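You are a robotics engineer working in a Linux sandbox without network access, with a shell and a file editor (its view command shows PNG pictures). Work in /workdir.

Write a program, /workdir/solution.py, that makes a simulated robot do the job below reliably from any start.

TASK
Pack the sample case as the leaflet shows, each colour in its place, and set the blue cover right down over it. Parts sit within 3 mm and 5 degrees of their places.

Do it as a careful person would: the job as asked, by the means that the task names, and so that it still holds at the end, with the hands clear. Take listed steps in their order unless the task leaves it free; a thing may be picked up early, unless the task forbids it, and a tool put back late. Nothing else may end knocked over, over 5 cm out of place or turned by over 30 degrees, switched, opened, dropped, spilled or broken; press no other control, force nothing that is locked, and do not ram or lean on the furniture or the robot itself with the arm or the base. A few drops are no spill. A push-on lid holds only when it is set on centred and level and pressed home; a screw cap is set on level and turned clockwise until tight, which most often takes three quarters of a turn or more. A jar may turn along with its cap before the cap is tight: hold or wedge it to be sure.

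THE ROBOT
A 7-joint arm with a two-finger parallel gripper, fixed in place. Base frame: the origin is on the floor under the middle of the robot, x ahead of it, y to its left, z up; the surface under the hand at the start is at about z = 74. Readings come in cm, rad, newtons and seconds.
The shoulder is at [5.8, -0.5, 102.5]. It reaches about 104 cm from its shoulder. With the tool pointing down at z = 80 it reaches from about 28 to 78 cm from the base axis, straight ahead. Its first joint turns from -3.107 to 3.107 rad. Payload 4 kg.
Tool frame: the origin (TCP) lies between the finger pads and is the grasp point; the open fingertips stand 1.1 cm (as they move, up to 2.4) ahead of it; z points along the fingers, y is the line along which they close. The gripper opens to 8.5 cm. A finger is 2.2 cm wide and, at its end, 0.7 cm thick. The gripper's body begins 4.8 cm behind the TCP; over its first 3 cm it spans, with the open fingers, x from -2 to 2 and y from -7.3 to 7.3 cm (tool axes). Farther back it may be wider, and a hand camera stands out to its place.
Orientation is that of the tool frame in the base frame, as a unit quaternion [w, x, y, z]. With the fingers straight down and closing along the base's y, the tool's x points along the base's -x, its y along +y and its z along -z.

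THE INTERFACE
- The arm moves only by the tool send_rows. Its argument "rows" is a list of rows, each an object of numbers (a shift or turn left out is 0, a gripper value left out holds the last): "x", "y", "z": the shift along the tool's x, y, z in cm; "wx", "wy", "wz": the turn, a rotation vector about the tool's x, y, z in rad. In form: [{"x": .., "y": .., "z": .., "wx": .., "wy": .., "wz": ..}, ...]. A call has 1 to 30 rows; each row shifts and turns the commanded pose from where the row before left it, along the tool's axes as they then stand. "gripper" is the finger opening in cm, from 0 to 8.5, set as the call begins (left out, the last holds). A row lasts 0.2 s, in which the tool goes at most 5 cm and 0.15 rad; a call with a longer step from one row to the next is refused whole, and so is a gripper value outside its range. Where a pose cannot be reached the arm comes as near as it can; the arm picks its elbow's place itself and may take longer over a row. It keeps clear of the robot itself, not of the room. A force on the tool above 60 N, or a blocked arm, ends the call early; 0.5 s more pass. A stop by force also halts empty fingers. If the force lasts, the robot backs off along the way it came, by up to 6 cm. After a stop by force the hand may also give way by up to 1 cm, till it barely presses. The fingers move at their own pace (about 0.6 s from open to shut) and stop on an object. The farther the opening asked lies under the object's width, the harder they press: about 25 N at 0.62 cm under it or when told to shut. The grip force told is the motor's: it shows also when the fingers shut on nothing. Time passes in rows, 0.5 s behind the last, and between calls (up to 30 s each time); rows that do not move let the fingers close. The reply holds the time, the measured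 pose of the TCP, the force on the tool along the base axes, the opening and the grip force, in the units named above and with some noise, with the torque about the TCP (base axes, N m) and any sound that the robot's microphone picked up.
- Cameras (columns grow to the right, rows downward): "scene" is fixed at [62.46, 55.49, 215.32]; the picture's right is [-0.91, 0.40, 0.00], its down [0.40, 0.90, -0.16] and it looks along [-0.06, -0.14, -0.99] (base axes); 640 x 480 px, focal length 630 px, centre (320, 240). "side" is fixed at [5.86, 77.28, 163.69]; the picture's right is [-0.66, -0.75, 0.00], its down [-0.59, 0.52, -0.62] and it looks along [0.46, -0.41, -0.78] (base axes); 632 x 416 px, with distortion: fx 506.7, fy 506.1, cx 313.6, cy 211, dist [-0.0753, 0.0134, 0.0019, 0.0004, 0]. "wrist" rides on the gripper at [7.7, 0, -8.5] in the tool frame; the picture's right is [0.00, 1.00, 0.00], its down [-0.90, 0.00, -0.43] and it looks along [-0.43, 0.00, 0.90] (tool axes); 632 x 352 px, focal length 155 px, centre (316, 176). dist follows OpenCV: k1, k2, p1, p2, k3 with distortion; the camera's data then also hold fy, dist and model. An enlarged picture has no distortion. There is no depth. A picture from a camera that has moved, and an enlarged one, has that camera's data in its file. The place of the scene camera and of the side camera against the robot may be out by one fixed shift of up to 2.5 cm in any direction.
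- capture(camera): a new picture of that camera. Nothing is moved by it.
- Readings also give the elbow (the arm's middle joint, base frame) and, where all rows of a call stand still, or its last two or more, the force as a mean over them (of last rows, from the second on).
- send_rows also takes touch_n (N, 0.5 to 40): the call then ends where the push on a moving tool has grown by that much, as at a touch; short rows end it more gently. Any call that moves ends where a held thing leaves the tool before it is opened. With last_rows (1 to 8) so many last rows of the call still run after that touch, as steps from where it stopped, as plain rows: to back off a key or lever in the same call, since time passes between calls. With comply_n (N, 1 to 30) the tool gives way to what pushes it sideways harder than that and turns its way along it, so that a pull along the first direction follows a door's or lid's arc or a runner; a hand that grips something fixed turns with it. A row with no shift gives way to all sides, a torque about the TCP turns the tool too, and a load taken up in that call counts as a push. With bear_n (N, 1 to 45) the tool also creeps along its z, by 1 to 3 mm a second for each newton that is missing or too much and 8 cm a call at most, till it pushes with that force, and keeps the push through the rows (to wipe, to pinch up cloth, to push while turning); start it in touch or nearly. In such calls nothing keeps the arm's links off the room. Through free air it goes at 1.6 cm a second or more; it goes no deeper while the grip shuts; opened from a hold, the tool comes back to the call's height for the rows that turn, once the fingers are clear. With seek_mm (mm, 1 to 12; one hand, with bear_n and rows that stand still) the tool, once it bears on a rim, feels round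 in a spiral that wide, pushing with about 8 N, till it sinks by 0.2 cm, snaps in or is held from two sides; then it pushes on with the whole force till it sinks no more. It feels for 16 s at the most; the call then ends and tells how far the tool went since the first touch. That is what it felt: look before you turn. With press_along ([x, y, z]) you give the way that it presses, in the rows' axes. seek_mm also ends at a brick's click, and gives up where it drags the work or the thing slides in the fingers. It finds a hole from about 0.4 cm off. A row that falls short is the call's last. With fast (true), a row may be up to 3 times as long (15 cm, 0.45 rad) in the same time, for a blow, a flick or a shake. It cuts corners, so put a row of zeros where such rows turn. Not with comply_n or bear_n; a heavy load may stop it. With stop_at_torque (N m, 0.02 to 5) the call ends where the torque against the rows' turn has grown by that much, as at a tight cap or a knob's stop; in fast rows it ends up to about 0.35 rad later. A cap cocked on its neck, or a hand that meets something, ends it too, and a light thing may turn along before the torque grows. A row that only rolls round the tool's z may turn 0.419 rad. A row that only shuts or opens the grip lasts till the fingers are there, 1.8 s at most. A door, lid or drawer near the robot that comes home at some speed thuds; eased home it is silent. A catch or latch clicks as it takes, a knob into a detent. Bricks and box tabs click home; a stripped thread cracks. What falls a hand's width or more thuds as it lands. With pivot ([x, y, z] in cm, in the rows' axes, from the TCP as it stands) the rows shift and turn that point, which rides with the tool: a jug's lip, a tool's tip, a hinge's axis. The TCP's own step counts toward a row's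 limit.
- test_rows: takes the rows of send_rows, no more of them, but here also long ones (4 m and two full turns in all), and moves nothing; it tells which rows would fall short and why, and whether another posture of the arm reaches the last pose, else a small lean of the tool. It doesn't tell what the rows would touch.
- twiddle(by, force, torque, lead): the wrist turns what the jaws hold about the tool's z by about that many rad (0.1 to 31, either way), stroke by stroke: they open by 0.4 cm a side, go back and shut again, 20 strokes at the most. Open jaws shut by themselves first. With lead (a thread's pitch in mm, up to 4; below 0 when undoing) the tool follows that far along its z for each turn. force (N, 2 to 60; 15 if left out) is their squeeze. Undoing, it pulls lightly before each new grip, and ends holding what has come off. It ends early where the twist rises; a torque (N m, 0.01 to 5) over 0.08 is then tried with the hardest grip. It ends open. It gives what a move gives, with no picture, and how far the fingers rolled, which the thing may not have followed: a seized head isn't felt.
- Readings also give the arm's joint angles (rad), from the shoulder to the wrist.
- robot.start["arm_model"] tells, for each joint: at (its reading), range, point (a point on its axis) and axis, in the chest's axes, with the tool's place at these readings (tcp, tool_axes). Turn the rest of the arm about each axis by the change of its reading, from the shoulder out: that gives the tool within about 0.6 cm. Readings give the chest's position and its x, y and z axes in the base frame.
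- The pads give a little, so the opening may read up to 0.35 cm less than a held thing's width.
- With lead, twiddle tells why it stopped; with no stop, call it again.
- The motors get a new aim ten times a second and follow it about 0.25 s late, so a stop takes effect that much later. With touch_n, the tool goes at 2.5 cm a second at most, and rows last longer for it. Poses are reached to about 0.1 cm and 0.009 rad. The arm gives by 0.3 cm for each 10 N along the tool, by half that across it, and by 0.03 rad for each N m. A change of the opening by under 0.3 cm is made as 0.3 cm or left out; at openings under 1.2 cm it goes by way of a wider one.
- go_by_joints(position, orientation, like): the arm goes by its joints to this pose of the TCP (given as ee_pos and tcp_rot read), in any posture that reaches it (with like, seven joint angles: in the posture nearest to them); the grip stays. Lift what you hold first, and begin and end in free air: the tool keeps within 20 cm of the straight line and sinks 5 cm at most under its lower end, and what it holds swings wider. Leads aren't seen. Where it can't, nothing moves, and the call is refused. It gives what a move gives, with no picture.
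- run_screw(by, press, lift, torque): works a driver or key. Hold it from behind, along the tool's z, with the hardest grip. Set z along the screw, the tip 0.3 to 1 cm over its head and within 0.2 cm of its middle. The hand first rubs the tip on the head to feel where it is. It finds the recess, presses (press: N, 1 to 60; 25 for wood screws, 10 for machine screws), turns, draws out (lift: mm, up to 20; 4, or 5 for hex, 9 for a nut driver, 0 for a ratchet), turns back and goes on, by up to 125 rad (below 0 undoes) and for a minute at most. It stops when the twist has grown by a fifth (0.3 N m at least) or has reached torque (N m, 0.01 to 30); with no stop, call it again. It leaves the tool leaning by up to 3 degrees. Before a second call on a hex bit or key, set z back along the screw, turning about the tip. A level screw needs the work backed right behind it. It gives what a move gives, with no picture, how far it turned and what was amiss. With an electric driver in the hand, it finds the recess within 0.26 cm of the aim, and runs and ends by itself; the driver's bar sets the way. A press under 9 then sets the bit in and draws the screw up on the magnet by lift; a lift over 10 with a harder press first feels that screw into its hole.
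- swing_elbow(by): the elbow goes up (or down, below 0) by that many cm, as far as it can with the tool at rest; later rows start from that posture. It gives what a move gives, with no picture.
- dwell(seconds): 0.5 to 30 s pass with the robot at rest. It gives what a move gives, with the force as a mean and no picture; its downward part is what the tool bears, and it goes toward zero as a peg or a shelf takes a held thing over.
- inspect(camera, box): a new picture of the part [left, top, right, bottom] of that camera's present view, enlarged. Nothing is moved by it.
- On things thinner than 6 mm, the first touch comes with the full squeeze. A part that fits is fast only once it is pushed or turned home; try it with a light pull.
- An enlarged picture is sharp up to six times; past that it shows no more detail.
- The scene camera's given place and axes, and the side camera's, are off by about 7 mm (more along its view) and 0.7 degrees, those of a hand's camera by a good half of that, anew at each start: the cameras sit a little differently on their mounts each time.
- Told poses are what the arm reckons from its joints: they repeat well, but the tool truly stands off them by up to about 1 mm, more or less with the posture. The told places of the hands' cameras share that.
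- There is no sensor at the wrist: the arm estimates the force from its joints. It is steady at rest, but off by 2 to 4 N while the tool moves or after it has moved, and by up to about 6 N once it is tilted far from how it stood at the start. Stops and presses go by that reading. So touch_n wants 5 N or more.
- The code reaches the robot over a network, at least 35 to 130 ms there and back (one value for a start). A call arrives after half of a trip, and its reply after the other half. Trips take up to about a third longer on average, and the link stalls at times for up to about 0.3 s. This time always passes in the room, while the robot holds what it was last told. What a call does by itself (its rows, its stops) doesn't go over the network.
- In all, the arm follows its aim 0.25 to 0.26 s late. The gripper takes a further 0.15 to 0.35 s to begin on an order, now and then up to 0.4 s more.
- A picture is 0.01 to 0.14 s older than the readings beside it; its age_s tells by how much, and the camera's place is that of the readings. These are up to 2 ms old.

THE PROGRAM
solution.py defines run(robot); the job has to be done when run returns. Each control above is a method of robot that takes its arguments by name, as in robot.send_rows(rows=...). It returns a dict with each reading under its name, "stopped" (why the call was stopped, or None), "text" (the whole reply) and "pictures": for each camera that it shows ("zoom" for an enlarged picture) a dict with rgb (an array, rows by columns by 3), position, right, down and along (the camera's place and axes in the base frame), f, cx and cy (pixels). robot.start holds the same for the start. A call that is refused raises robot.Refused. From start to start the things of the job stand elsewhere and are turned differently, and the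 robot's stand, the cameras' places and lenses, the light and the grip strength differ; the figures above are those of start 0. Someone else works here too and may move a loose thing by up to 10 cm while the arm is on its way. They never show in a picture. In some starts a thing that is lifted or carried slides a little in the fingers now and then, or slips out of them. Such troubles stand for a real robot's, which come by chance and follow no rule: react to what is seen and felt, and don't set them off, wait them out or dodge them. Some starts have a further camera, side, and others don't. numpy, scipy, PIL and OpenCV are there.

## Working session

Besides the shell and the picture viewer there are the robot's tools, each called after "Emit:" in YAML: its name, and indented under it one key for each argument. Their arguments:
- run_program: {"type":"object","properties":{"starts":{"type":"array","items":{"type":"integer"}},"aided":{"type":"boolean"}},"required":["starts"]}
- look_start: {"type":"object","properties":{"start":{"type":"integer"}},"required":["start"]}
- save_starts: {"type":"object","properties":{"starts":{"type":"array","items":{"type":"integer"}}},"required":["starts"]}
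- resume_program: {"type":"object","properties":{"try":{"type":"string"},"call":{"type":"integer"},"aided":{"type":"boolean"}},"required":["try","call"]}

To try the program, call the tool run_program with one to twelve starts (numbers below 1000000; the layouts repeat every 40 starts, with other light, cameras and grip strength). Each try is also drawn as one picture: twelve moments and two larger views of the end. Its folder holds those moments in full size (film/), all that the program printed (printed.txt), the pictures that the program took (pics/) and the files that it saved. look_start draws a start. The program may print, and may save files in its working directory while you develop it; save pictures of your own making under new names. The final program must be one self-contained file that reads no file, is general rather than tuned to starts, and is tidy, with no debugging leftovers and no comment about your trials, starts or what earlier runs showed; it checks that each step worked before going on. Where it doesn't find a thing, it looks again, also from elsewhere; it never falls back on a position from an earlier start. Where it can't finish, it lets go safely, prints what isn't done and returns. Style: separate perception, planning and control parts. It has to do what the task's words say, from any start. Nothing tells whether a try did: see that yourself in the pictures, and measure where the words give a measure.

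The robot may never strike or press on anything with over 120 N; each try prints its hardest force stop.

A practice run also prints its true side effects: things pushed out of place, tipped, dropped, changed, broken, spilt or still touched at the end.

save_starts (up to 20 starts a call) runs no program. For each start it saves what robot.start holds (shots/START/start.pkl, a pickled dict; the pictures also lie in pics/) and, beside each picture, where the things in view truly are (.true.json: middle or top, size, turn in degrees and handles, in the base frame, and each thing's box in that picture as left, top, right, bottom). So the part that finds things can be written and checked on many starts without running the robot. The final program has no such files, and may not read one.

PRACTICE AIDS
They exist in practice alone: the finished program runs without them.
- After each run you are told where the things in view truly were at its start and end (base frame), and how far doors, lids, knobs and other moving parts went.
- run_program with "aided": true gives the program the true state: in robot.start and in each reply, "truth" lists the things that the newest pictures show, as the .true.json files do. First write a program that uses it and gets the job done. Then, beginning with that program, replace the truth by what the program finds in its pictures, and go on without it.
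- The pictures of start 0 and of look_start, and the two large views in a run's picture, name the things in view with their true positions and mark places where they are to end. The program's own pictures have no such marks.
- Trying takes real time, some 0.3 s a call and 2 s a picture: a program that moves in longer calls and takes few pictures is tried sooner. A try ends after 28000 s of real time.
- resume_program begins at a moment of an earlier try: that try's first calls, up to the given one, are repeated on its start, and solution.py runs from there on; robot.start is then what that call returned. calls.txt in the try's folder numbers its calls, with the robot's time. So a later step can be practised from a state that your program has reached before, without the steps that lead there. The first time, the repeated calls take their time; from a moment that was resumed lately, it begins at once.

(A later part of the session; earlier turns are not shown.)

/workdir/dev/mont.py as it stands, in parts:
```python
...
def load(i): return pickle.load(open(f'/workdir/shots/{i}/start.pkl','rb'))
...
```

Emit:
run_program:
  starts: [2]
  aided: true

```text
start 2: the program ran to its end; ended at 81 s after 56 calls; force stops 0; side effects: none; picture: runs/007_start2/film.png
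truly, at the start (base frame, cm): sample case middle [53.4, 32.5, 76.5], turned -87.0 degrees; blue silk bobbin middle [35.9, 56.8, 76.6], turned -92.0 degrees; yellow silk bobbin middle [35.1, 75.3, 76.6], turned 142.0 degrees; red silk bobbin middle [68.1, 28.4, 76.6], turned -140.0 degrees; green silk bobbin middle [34.2, 52.2, 76.6], turned -175.0 degrees; orange silk bobbin middle [48.1, 69.6, 76.6], turned 134.0 degrees; purple silk bobbin middle [43.6, 50.2, 76.6], turned 133.0 degrees; pink wool card middle [55.8, 13.5, 77.3], turned -90.0 degrees; teal wool card middle [46.8, 13.5, 77.3], turned -90.0 degrees; cream wool card middle [60.2, 13.5, 77.3], turned -90.0 degrees; brown wool card middle [51.3, 13.5, 77.3], turned -90.0 degrees; green braid reel middle [36.5, 7.3, 75.0], turned 38.0 degrees; red braid reel middle [38.9, 30.1, 75.0], turned 161.0 degrees; case cover middle [60.7, 61.6, 78.6], turned 87.0 degrees
truly, at the end (base frame, cm): sample case middle [53.4, 32.5, 76.5], turned -87.0 degrees; blue silk bobbin middle [35.9, 56.8, 76.6], turned -92.0 degrees; yellow silk bobbin middle [35.1, 75.3, 76.6], turned 142.0 degrees; red silk bobbin middle [68.1, 28.4, 76.6], turned -140.0 degrees; green silk bobbin middle [34.2, 52.2, 76.6], turned -175.0 degrees; orange silk bobbin middle [48.1, 69.6, 76.6], turned 134.0 degrees; purple silk bobbin middle [43.6, 50.2, 76.6], turned 133.0 degrees; pink wool card middle [55.8, 13.5, 77.3], turned -90.0 degrees; teal wool card middle [46.8, 13.5, 77.3], turned -90.0 degrees; cream wool card middle [60.2, 13.5, 77.3], turned -90.0 degrees; brown wool card middle [51.3, 13.5, 77.3], turned -90.0 degrees; green braid reel middle [36.5, 7.3, 75.0], turned 38.0 degrees; red braid reel middle [38.9, 30.1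, 75.0], turned 161.0 degrees; case cover middle [60.7, 61.6, 78.6], turned 87.0 degrees; leaflet middle [82.7, 35.1, 87.3], turned -92.0 degrees
 axes: [[1.0, 0.0, 0.0], [0.0, 1.0, 0.0], [0.0, 0.0, 1.0]] []
{'stopped': None, 'text': 'would fall short: row 2, 3, 4 (row 2: joint 4 at its end (1 is at the shoulder); short by 24.1 cm and 0.0 rad; no clear posture reaches the last pose from here)', 'would fall short': 'row 2, 3, 4 (row 2: joint 4 at its end (1 is at the shoulder); short by 24.1 cm and 0.0 rad; no clear posture reaches the last pose from here)', 'truth': [{'name': 'sample case', 'centre': [53.4, 32.5, 76.5], 'size': [25.3, 16.1, 5.0], 'yaw': -87.0, 'tilt': 0, 'foot_top_z': [74.0, 79.0]}, {'name': 'blue silk bobbin', 'centre': [35.9, 56.8, 76.6], 'size': [2.6, 2.6, 5.2], 'yaw': -92.0, 'tilt': 0, 'foot_top_z': [74.0, 79.2]}, {'name': 'yellow silk bobbin', 'centre': [35.1, 75.3, 76.6], 'size': [2.6, 2.6, 5.2], 'yaw': 142.0, 'tilt': 0, 'foot_top_z': [74.0, 79.2]}, {'name': 'red silk bobbin', 'centre': [68.1, 28.4, 76.6], 'size': [2.6, 2.6, 5.2], 'yaw': -140.0, 'tilt': 0, 'foot_top_z': [74.0, 79.2]}, {'name': 'green silk bobbin', 'centre': [34.2, 52.2, 76.6], 'size': [2.6, 2.6, 5.2], 'yaw': -175.0, 'tilt': 0, 'foot_top_z': [74.0, 79.2]}, {'name': 'orange silk bobbin', 'centre': [48.1, 69.6, 76.6], 'size': [2.6, 2.6, 5.2], 'yaw': 134.0, 'tilt': 0, 'foot_top_z': [74.0, 79.2]}, {'name': 'purple silk bobbin', 'centre': [43.6, 50.2, 76.6], 'size': [2.6, 2.6, 5.2], 'yaw': 133.0, 'tilt': 0, 'foot_top_z': [74.0, 79.2]}, {'name': 'pink wool card', 'centre': [55.8, 13.5, 77.3], 'size': [5.0, 0.7, 5.6], 'yaw': -90.0, 'tilt': 0, 'foot_top_z': [74.5, 80.1]}, {'name': 'teal wool card', 'centre': [46.8, 13.5, 77.3], 'size': [5.0, 0.7, 5.6], 'yaw': -90.0, 'tilt': 0, 'foot_top_z':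 [74.5, 80.1]}, {'name': 'cream wool card', 'centre': [60.2, 13.5, 77.3], 'size': [5.0, 0.7, 5.6], 'yaw': -90.0, 'tilt': 0, 'foot_top_z': [74.5, 80.1]}, {'name': 'brown wool card', 'centre': [51.3, 13.5, 77.3], 'size': [5.0, 0.7, 5.6], 'yaw': -90.0, 'tilt': 0, 'foot_top_z': [74.5, 80.1]}, {'name': 'green braid reel', 'centre': [36.5, 7.3, 75.0], 'size': [5.4, 5.4, 2.0], 'yaw': 38.0, 'tilt': 0, 'foot_top_z': [74.0, 76.0]}, {'name': 'red braid reel', 'centre': [38.9, 30.1, 75.0], 'size': [5.4, 5.4, 2.0], 'yaw': 161.0, 'tilt': 0, 'foot_top_z': [74.0, 76.0]}, {'name': 'case cover', 'centre': [60.7, 61.6, 78.6], 'size': [25.3, 16.1, 9.2], 'yaw': 87.0, 'tilt': 0, 'foot_top_z': [74.0, 83.1]}, {'name': 'leaflet', 'centre': [82.7, 35.1, 87.3], 'size': [42.0, 19.3, 26.5], 'yaw': -92.0, 'tilt': 0, 'foot_top_z': [74.0, 100.5]}], 'pictures': {}}
```

```bash
cd /workdir && ls runs/007_start2; python3 - <<'E'
import pickle,cv2,numpy as np,glob
L=pickle.load(open(glob.glob('/workdir/runs/007_start2/**/log.pkl',recursive=True)[0],'rb'))
def tile(ims,cols,out):
    h=max(i.shape[0] for i in ims); w=max(i.shape[1] for i in ims)
    ims=[cv2.copyMakeBorder(i,0,h-i.shape[0],0,w-i.shape[1],0) for i in ims]
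    while len(ims)%cols: ims.append(ims[0]*0)
    cv2.imwrite(out,np.vstack([np.hstack(ims[k:k+cols]) for k in range(0,len(ims),cols)])[:,:,::-1])
print([(i,t) for i,(t,_,_) in enumerate(L)])
g=lambda i:L[i][2]['pictures']['zoom']['rgb']
tile([g(i)[::-1,::-1].copy() for i in range(6,17)]+[g(2)],3,'dev/out/a.png')
tile([g(i) for i in range(17,25)],4,'dev/out/b.png')
print(L[0][2].keys())
E
```

```text
calls.txt
film
film.png
log.pkl
pics
printed.txt
solution.py
[(0, 'case'), (1, 'case'), (2, 'case'), (3, 'case'), (4, 'case'), (5, 'case'), (6, 'case'), (7, 'case'), (8, 'case'), (9, 'case'), (10, 'cards'), (11, 'cards'), (12, 'cover'), (13, 'cover'), (14, 'cover'), (15, 'cover'), (16, 'bobbin'), (17, 'grip'), (18, 'fingers'), (19, 'grip'), (20, 'fingers'), (21, 'grip'), (22, 'fingers'), (23, 'grip'), (24, 'fingers')]
dict_keys(['stopped', 'text', '2.39 times; it has an f, cx and cy of its own', 'truth', 'pictures'])
```

View /workdir/dev/out/a.png

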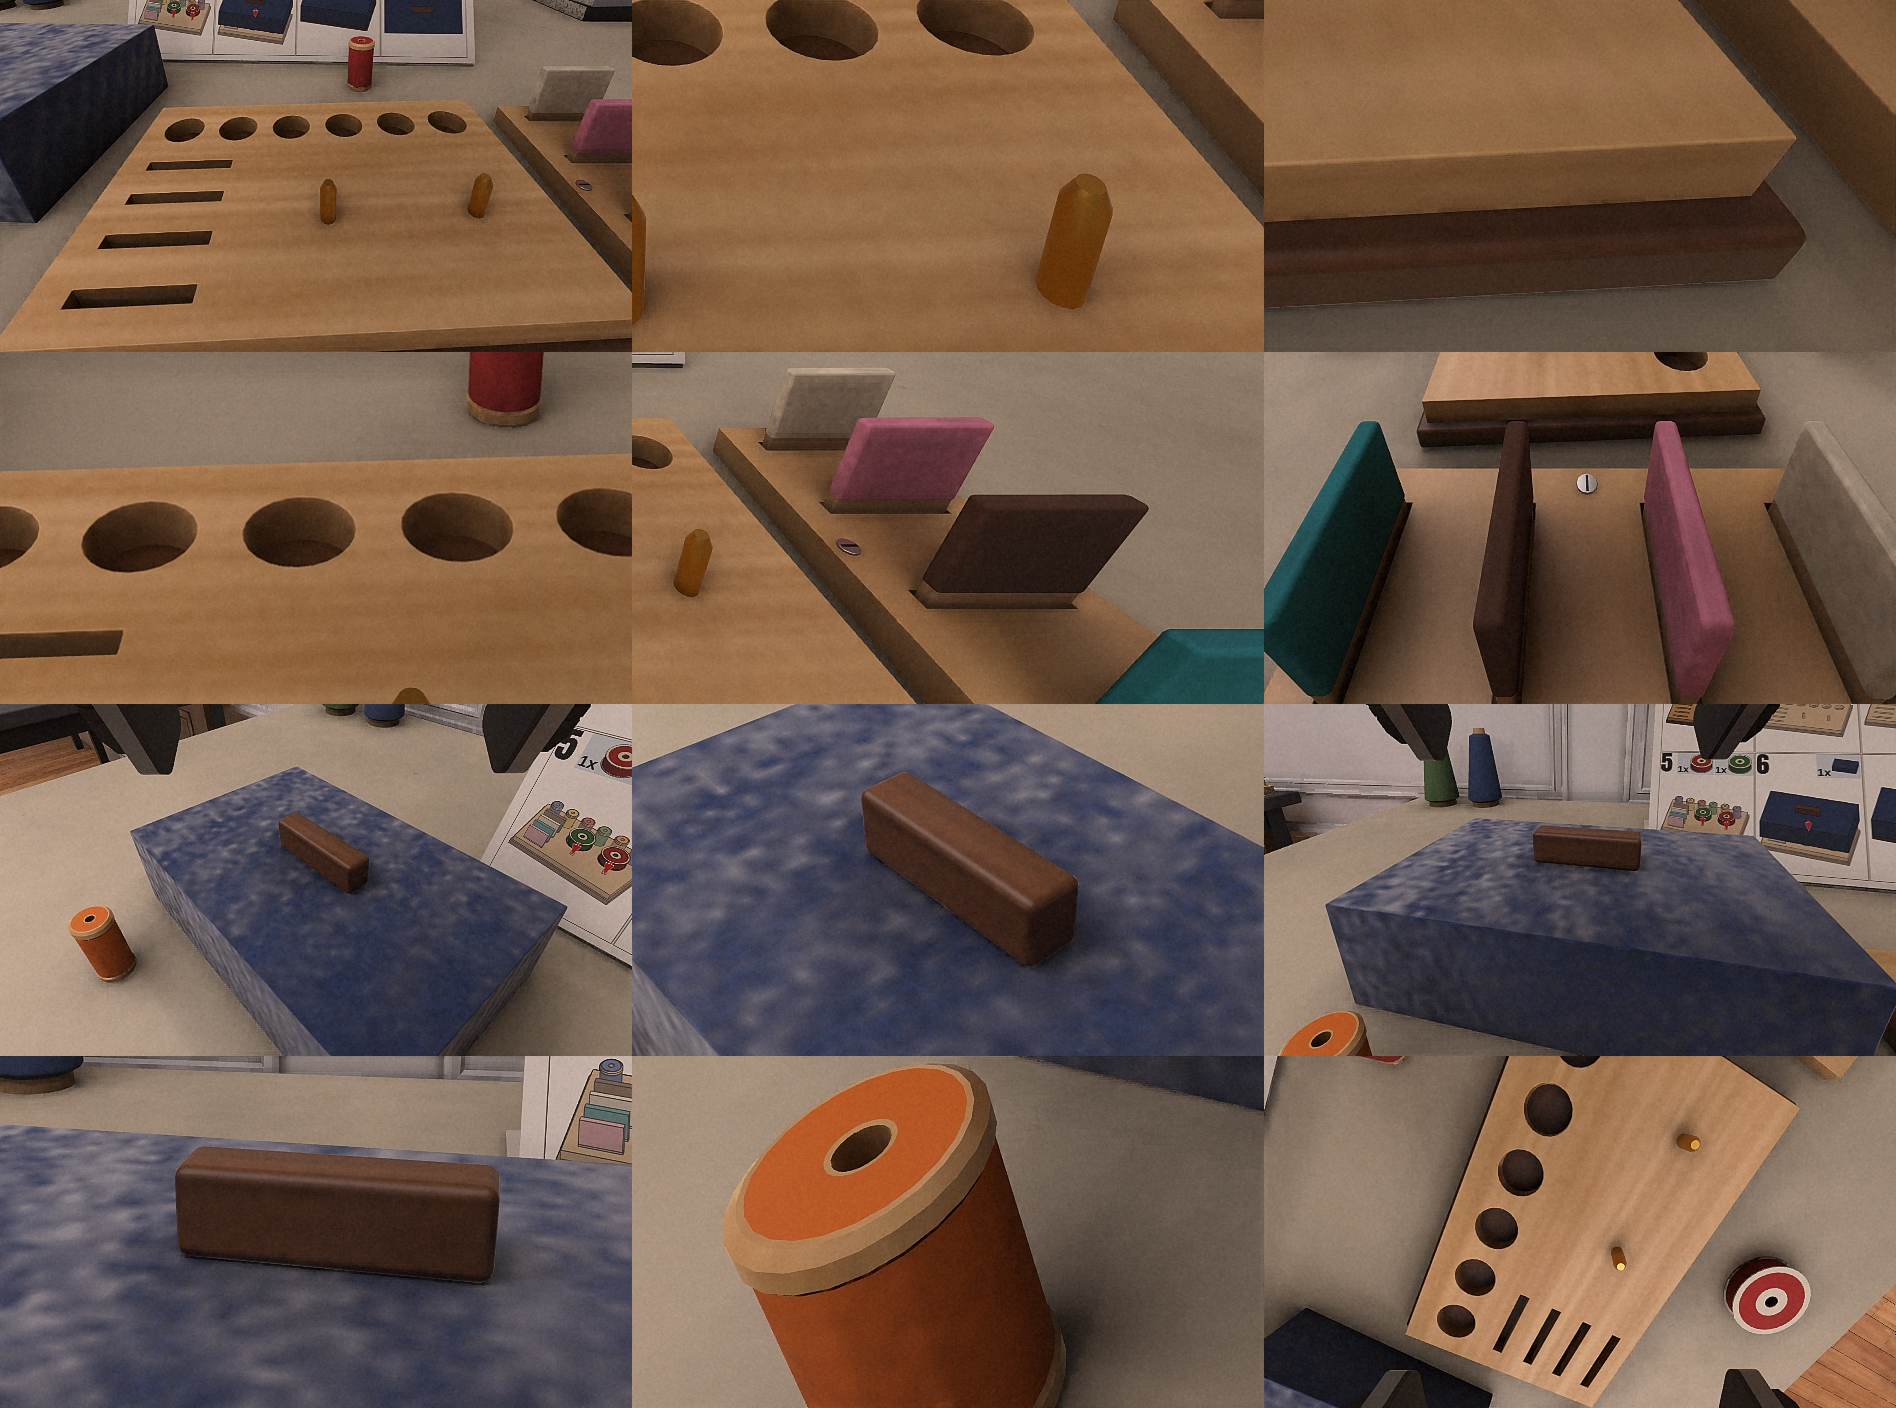

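View /workdir/dev/out/b.png

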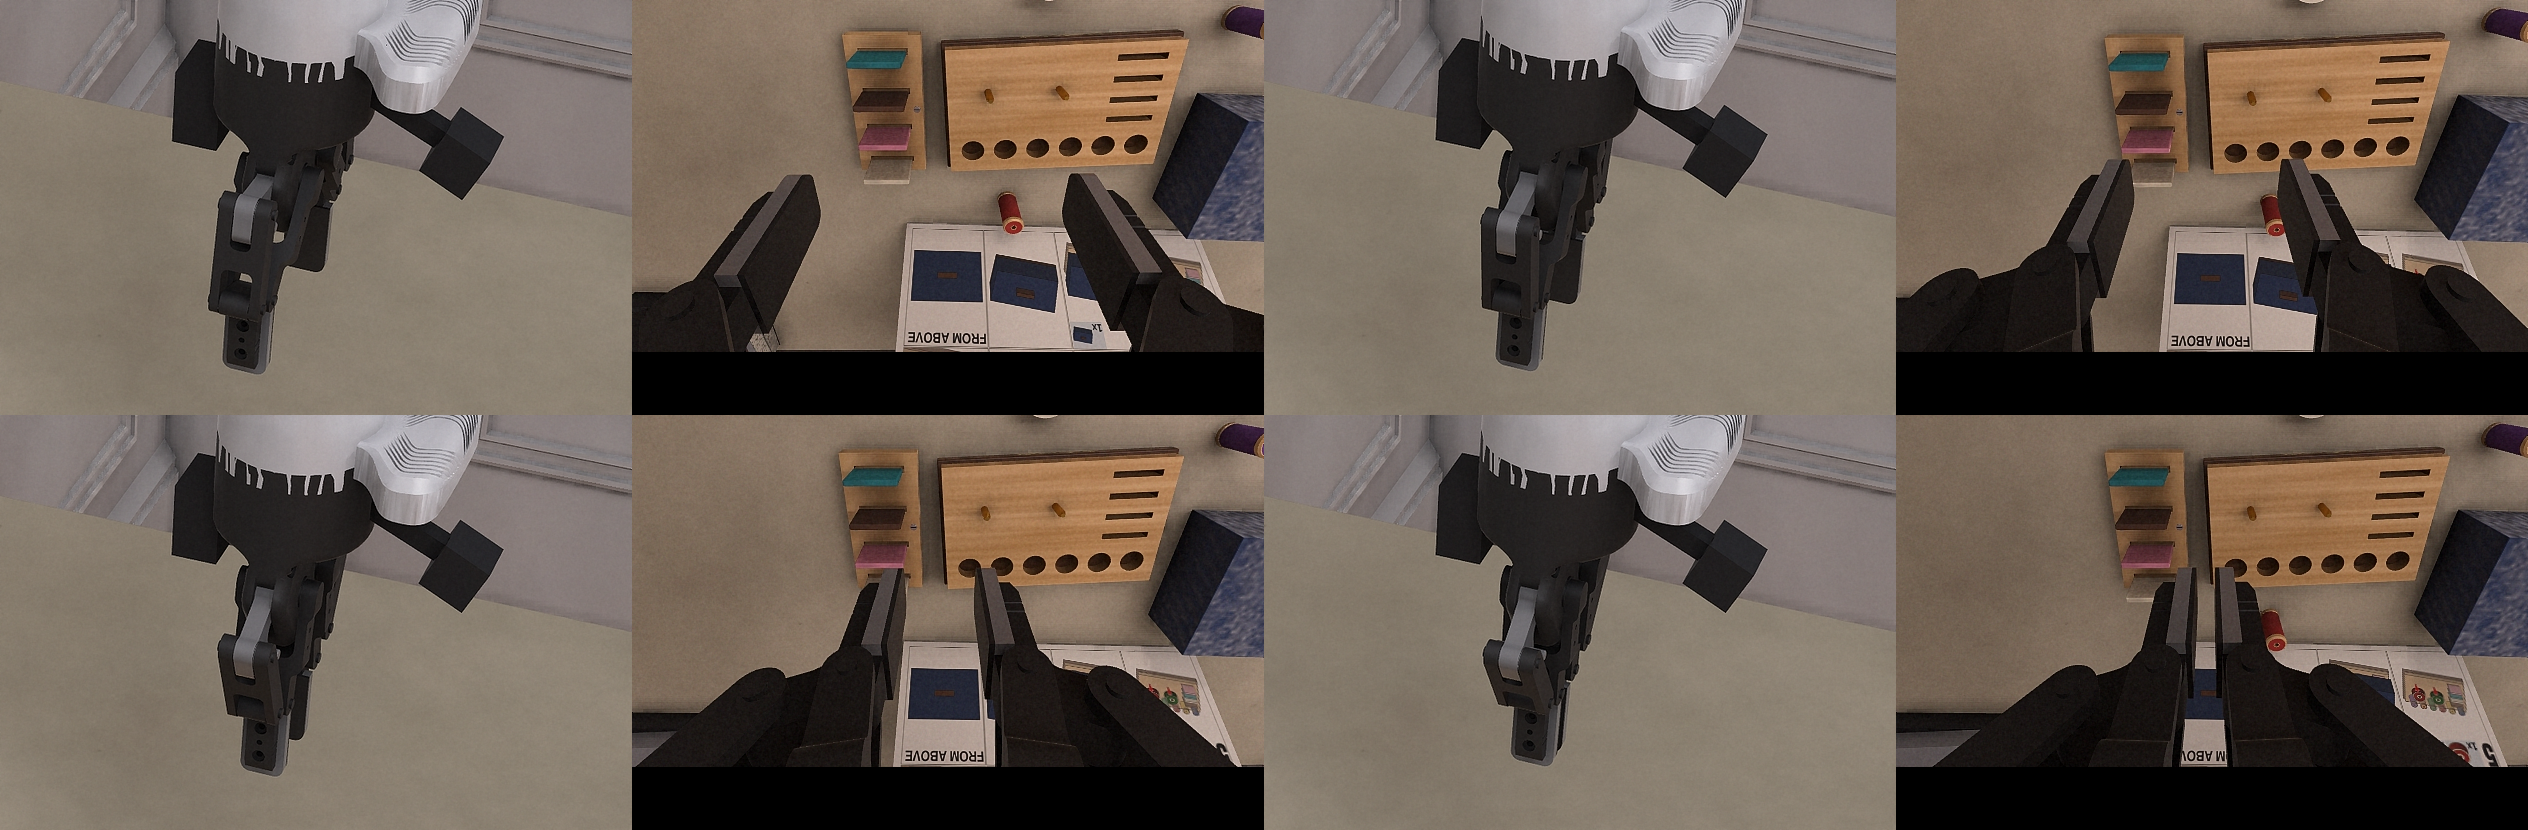

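```bash
cd /workdir && cat > dev/geo0.py <<'E'
import pickle,cv2,numpy as np
from scipy.spatial.transform import Rotation as Rot
ms=[]
for i in range(40):
    d=pickle.load(open(f'/workdir/shots/{i}/start.pkl','rb')); p=d['pictures']['wrist']
    R=np.array(d['arm_model']['tool_axes']).T
    ms.append(np.r_[R.T@(p['position']-d['ee_pos']), R.T@p['right'],R.T@p['down'],R.T@p['along']])
print(np.round(np.mean(ms,0),4)); print(np.round(np.std(ms,0),4))
L=pickle.load(open('/workdir/runs/007_start2/log.pkl','rb'))
ims=[]
for i in (0,3,5):
    p=L[i][2]['pictures']['zoom']
    a=np.radians(-87); xs,ys=np.meshgrid(np.arange(-14,14,.025),np.arange(9,-9,-.025))
    X=np.stack([53.4+xs*np.cos(a)-ys*np.sin(a),32.5+xs*np.sin(a)+ys*np.cos(a),xs*0+76.6],-1)-p['position']
    z=X@p['along']; u=p['cx']+p['f']*(X@p['right'])/z-.5; v=p['cy']+p['f']*(X@p['down'])/z-.5
    im=cv2.remap(p['rgb'],u.astype('f4'),v.astype('f4'),1)[:,:,::-1].copy()
    for k in range(-14,15): cv2.line(im,(560+40*k,0),(560+40*k,720),(255,255,255) if k%5 else (0,255,0),1)
    for k in range(-9,10): cv2.line(im,(0,360+40*k),(1120,360+40*k),(255,255,255) if k%5 else (0,255,0),1)
    ims.append(im)
cv2.imwrite('dev/out/a.png',ims[2])
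E
python3 dev/geo0.py
```

```text
[ 7.6860e+00  4.1000e-03 -8.5045e+00 -3.0000e-04  1.0000e+00  0.0000e+00
 -9.0260e-01 -3.0000e-04 -4.3040e-01 -4.3050e-01 -1.0000e-04  9.0260e-01]
[0.0468 0.0495 0.0172 0.001  0.     0.0008 0.0004 0.0011 0.0009 0.0009
 0.0008 0.0004]
```

View /workdir/dev/out/a.png

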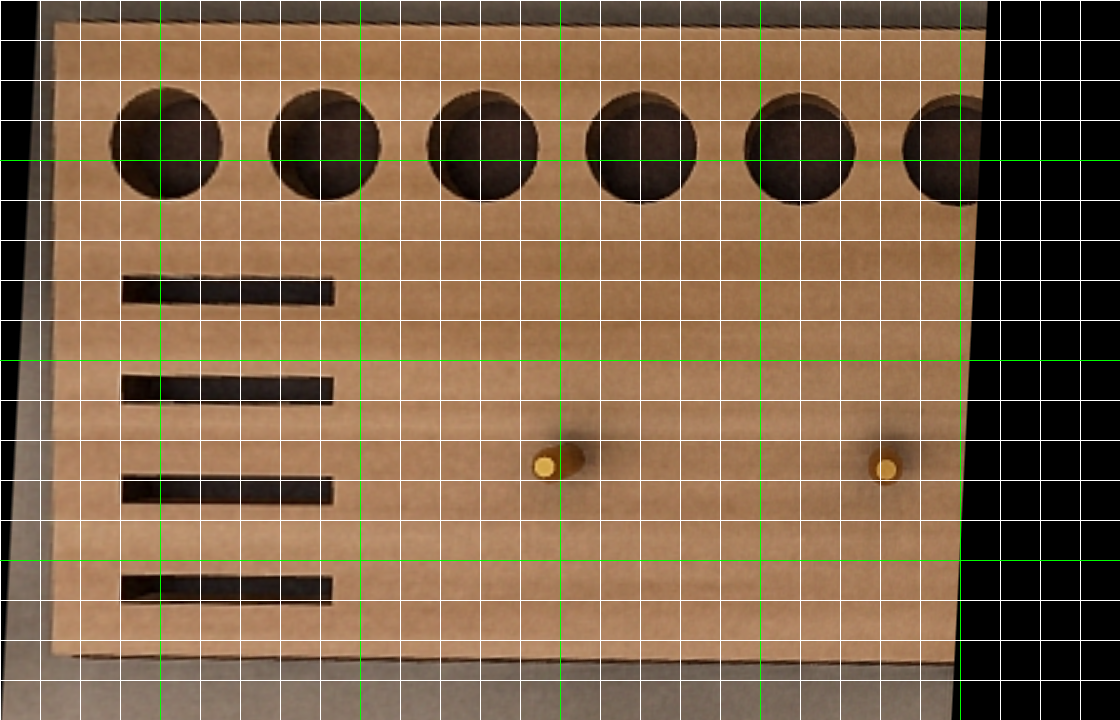

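```bash
cd /workdir && cat > dev/core0.py <<'E'
import pickle,cv2,numpy as np
from scipy.spatial.transform import Rotation as Rot
from scipy.optimize import least_squares
class View:
    def __init__(s,p):
        s.rgb=p['rgb']; s.o=np.array(p['position'],float)
        A=np.array([p['right'],p['down'],p['along']],float); u,_,v=np.linalg.svd(A); s.A=u@v
        s.f,s.c=p['f'],np.array([p['cx'],p['cy']])
        s.L=cv2.GaussianBlur(np.sqrt(s.rgb.astype('f4')/255),(0,0),0.8)
    def proj(s,X,he=np.zeros(6)):
        C=((X-s.o)@s.A.T-he[:3])@Rot.from_rotvec(he[3:]).as_matrix()
        return s.c+s.f*C[...,:2]/C[...,2:]
    def samp(s,uv):
        return cv2.remap(s.L,(uv[...,0]-.5).astype('f4'),(uv[...,1]-.5).astype('f4'),cv2.INTER_LINEAR,borderMode=cv2.BORDER_REPLICATE)
    def inside(s,uv,m=3):
        H,W=s.rgb.shape[:2]; return (uv[:,0]>m)&(uv[:,0]<W-m)&(uv[:,1]>m)&(uv[:,1]<H-m)
def circle(c,r,n):
    a=np.arange(n)*2*np.pi/n; d=np.stack([np.cos(a),np.sin(a),0*a],1)
    return np.array(c)+r*d, np.stack([-d[:,1],d[:,0],0*a],1), d
def line(a,b,n,out,m=.08):
    a,b=np.array(a,float),np.array(b,float); t=np.linspace(m,1-m,n)[:,None]
    return a+t*(b-a), np.tile((b-a)/np.linalg.norm(b-a),(n,1)), np.tile(np.array(out,float),(n,1))
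def rect(c,hx,hy,nx,ny,m=.08):
    x,y,z=c
    return cat([line([x-hx,y-hy,z],[x+hx,y-hy,z],nx,[0,-1,0],m),line([x-hx,y+hy,z],[x+hx,y+hy,z],nx,[0,1,0],m),line([x-hx,y-hy,z],[x-hx,y+hy,z],ny,[-1,0,0],m),line([x+hx,y-hy,z],[x+hx,y+hy,z],ny,[1,0,0],m)])
def cat(l): return tuple(np.concatenate([e[k] for e in l]) for k in range(len(l[0])))
def search(v,X,T,O,S,he,r):
    uv=v.proj(X,he); t=v.proj(X+.01*T,he)-uv; t/=np.linalg.norm(t,axis=1)[:,None]; n=np.stack([-t[:,1],t[:,0]],1)
    n*=np.sign(np.sum(n*(v.proj(X+.01*O,he)-uv),1))[:,None]
    s=np.arange(-r,r+.01,.5)
    P=sum(v.samp(uv[:,None]+s[None,:,None]*n[:,None]+k*t[:,None]) for k in (-1.5,0,1.5))/3
    G=P[:,2:]-P[:,:-2]
    g=np.where(S[:,None]==0,np.linalg.norm(G,axis=2),G.sum(2)*S[:,None]/1.73)
    k=np.clip(g.argmax(1),1,g.shape[1]-2); i=np.arange(len(k)); a,b,c=g[i,k-1],g[i,k],g[i,k+1]
    off=s[k+1]+.25*(a-c)/np.minimum(a-2*b+c,-1e-6)
    ok=v.inside(uv,r)&(b>.015)&(b>=a)&(b>=c)
    return uv+off[:,None]*n,n,ok
def Rz(a): return Rot.from_euler('z',a).as_matrix()
def fit(views,model,x0,free,radii,draw=None):
    x=dict(x0)
    for r in radii:
        X,T,O,S=model(x); he=np.array([x[f'h{i}'] for i in range(6)])
        M=[search(v,X,T,O,S,he,r) for v in views]
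        def res(z):
            y={**x,**dict(zip(free,z))}; X=model(y)[0]; he=np.array([y[f'h{i}'] for i in range(6)])
            return np.concatenate([np.sum((v.proj(X[ok],he)-q[ok])*n[ok],1) for v,(q,n,ok) in zip(views,M)])
        s=least_squares(res,[x[k] for k in free],loss='cauchy',f_scale=max(.4,r/6),x_scale='jac'); x.update(zip(free,s.x))
        print(r,len(s.fun),np.median(abs(s.fun)))
    if draw:
        ims=[]; X=model(x)[0]; he=np.array([x[f'h{i}'] for i in range(6)])
        for v in views:
            im=v.rgb[:,:,::-1].copy()
            for u in v.proj(X,he):
                if abs(u).max()<2000: cv2.circle(im,tuple(int(k) for k in (u-.5)*16),12,(0,255,0),-1,cv2.LINE_AA,4)
            ims.append(im)
        while len(ims)%3: ims.append(ims[0]*0)
        cv2.imwrite(draw,np.vstack([np.hstack(ims[k:k+3]) for k in range(0,len(ims),3)]))
    return x
E
cat > dev/geo1.py <<'E'
from core0 import *
L=pickle.load(open('/workdir/runs/007_start2/log.pkl','rb'))
V=[View(l[2]['pictures']['zoom']) for l in L]
def model(p):
    z=p['z']; E=[]
    def add(e,s): E.append(e+(np.full(len(e[0]),s),))
    for i in range(6): add(circle([p['hx']+(i-2.5)*p['hp'],p['hy'],z],p['hr'],24),1)
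    for i in range(4): add(rect([p['sx'],p['sy']-i*p['sp'],z],p['sl']/2,p['sw']/2,8,2,.25),1)
    add(rect([0,0,z],p['bx']/2,p['by']/2,24,16),-1)
    for k in ('p1','p2'): add(circle([p[k],p['py'],p['pz']],p['pr'],8),-1)
    X,T,O,S=cat(E); R=Rz(p['a'])
    return X@R.T+[p['x'],p['y'],0],T@R.T,O@R.T,S
x=dict(x=53.4,y=32.5,a=np.radians(-87),z=76.6,hx=0,hp=3.9,hy=4.85,hr=1.37,sx=-8.1,sy=1.3,sp=2.45,sl=5.2,sw=.7,bx=24.5,by=15.4,p1=.5,p2=8,py=-2.6,pz=79,pr=.22,**{f'h{i}':0 for i in range(6)})
base=['x','y','a','z']+[f'h{i}' for i in range(6)]
x=fit(V[:7],model,x,['x','y','a','h0','h1','h2'],[20,14])
x=fit(V[:7],model,x,base,[10,8])
x=fit(V[:7],model,x,[k for k in x if k not in ('pz','pr','p1','p2','py')],[8,5,3])
x=fit(V[:10],model,x,list(x),[8,5,3,3],'/workdir/dev/out/a.png')
print({k:round(float(v),4) for k,v in x.items()}); pickle.dump(x,open('/workdir/dev/out/x.pkl','wb'))
E
cd dev && python3 geo1.py
```

```text
20 2044 0.9098733865796618
14 2057 0.760551435097969
10 2057 0.45284156712224594
8 2071 0.4338212916886226
8 2072 0.1296198550499928
5 2039 0.1155042601827461
3 2032 0.1145560244197561
8 2245 0.12401294039603135
5 2236 0.12151631820417019
3 2271 0.12009392285293712
3 2275 0.11963584440035747
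{'x': 53.3999, 'y': 32.4325, 'a': -1.527, 'z': 76.5856, 'hx': -0.0048, 'hp': 3.8176, 'hy': 4.7217, 'hr': 1.3419, 'sx': -8.0425, 'sy': 1.202, 'sp': 2.4106, 'sl': 5.1171, 'sw': 0.6905, 'bx': 24.4861, 'by': 15.2544, 'p1': 0.4293, 'p2': 8.1167, 'py': -2.7216, 'pz': 78.8252, 'pr': -0.0817, 'h0': 0.1609, 'h1': -0.3105, 'h2': 1.209, 'h3': 0.0006, 'h4': 0.007, 'h5': 0.0036}
```

View /workdir/dev/out/a.png

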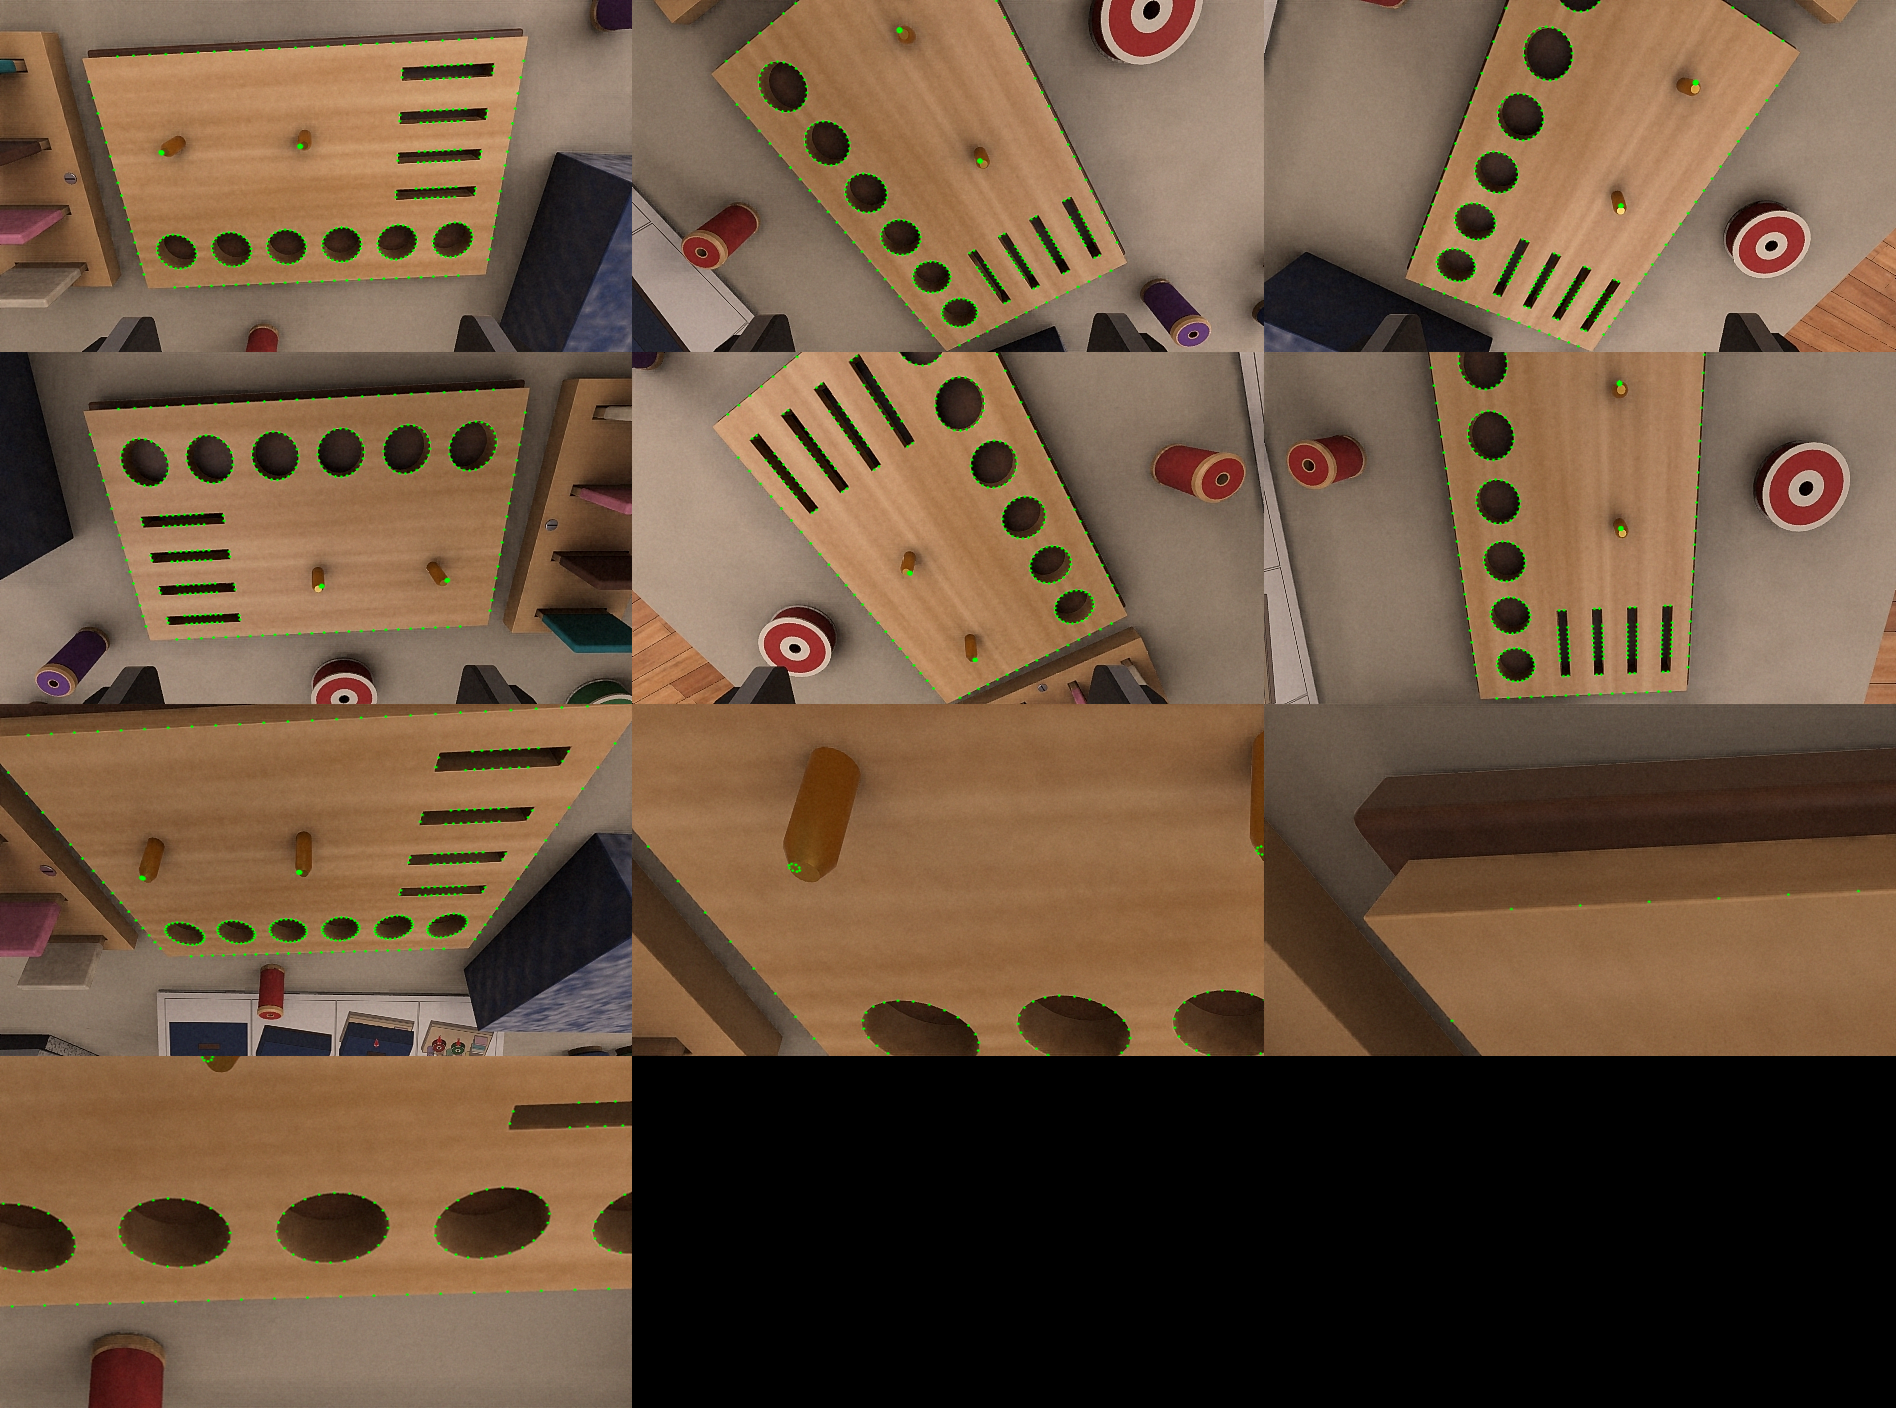

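```bash
cd /workdir/dev && cat > geo2.py <<'E'
from core0 import *
L=pickle.load(open('/workdir/runs/007_start2/log.pkl','rb'))
V=[View(l[2]['pictures']['zoom']) for l in L]
x=pickle.load(open('out/x.pkl','rb')); he=np.array([x[f'h{i}'] for i in range(6)])
def ortho(v,o,ex,ey,hw,hh,res,step=1.):
    xs,ys=np.meshgrid(np.arange(-hw,hw,res),np.arange(hh,-hh,-res))
    X=np.array(o)+xs[...,None]*ex+ys[...,None]*ey
    uv=v.proj(X,he)-.5
    im=cv2.remap(v.rgb,uv[...,0].astype('f4'),uv[...,1].astype('f4'),cv2.INTER_CUBIC)[:,:,::-1].copy()
    im=np.clip(im*1.5,0,255).astype('u1')
    for k in np.arange(-int(hw/step),int(hw/step)+1)*step:
        for j in np.arange(-int(hh/step),int(hh/step)+1)*step:
            cv2.drawMarker(im,(int(round((k+hw)/res)),int(round((hh-j)/res))),(0,255,0) if k or j else (255,255,255),cv2.MARKER_CROSS,7,1)
    return im
R=Rz(x['a']); c=np.array([x['x'],x['y'],0])
if __name__=='__main__':
  rows=[]
  for px in (.4,8.):
    rows.append(np.hstack([ortho(V[i],c+R@[px,-2.6,79],R[:,0],R[:,1],1,1,.01,.5) for i in (0,1,2,3,4,5)]))
  a=np.vstack(rows)
  b=np.hstack([ortho(V[7],c+R@[8.,-2.6,78],R[:,0],np.array([0,0,1.]),2,2,.01,.5),ortho(V[8],c+R@[11.5,-7.63,75.5],R[:,0],np.array([0,0,1.]),2,2,.01,.5),ortho(V[8],c+R@[11.5,-8.08,75.5],R[:,0],np.array([0,0,1.]),2,2,.01,.5)])
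  cv2.imwrite('out/a.png',np.vstack([a,b]))
E
python3 geo2.py
```

```text
(no output)
```

View /workdir/dev/out/a.png

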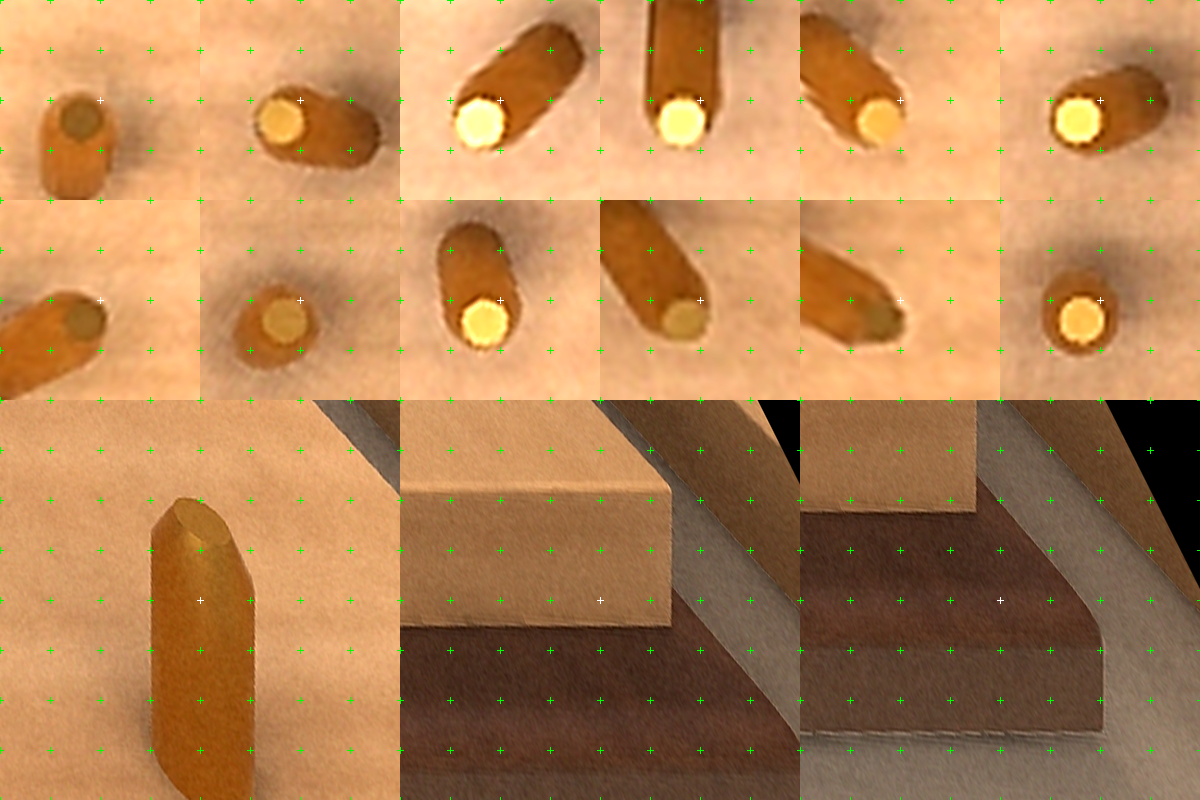

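```bash
cd /workdir/dev && cat > geo3.py <<'E'
from geo2 import *
ex,ey,ez=np.eye(3)
def side(v,o,hw,hh,res):
    d=np.array(o)-v.o; d[2]=0; d/=np.linalg.norm(d); return ortho(v,o,np.cross(d,ez),ez,hw,hh,res,.5)
a=np.hstack([ortho(V[16],[48.1,69.6,79.2],ex,ey,2,2,.01,.5),ortho(V[4],[68.1,28.4,79.2],ex,ey,2,2,.01,.5),ortho(V[5],[38.9,30.1,76],ex,ey,3,3,.015,.5),ortho(V[2],[38.9,30.1,76],ex,ey,3,3,.015,.5)])
b=np.hstack([side(V[16],[48.1,69.6,76.5],4,4,.02),ortho(V[10],[55.45,13.5,77],ey,ez,4,4,.02,.5),ortho(V[11],[53.5,13.5,80.1],ex,ey,4,4,.02,.5),ortho(V[11],[53.5,13.5,75.8],ex,ey,4,4,.02,.5)])
Rc=Rz(np.radians(87)); cc=np.array([60.7,61.6,0])
c=np.hstack([ortho(V[13],cc+[0,0,83.1],Rc[:,0],Rc[:,1],4,4,.02,.5),ortho(V[15],cc+Rc@[0,.8,82],Rc[:,0],ez,4,4,.02,.5),ortho(V[14],cc+Rc@[10,8.05,77.5],Rc[:,0],ez,4,4,.02,.5),ortho(V[12],cc+Rc@[10,6,81.1],Rc[:,0],Rc[:,1],4,4,.02,.5)])
cv2.imwrite('out/a.png',np.vstack([a,b,c]))
E
python3 geo3.py
```

```text
(no output)
```

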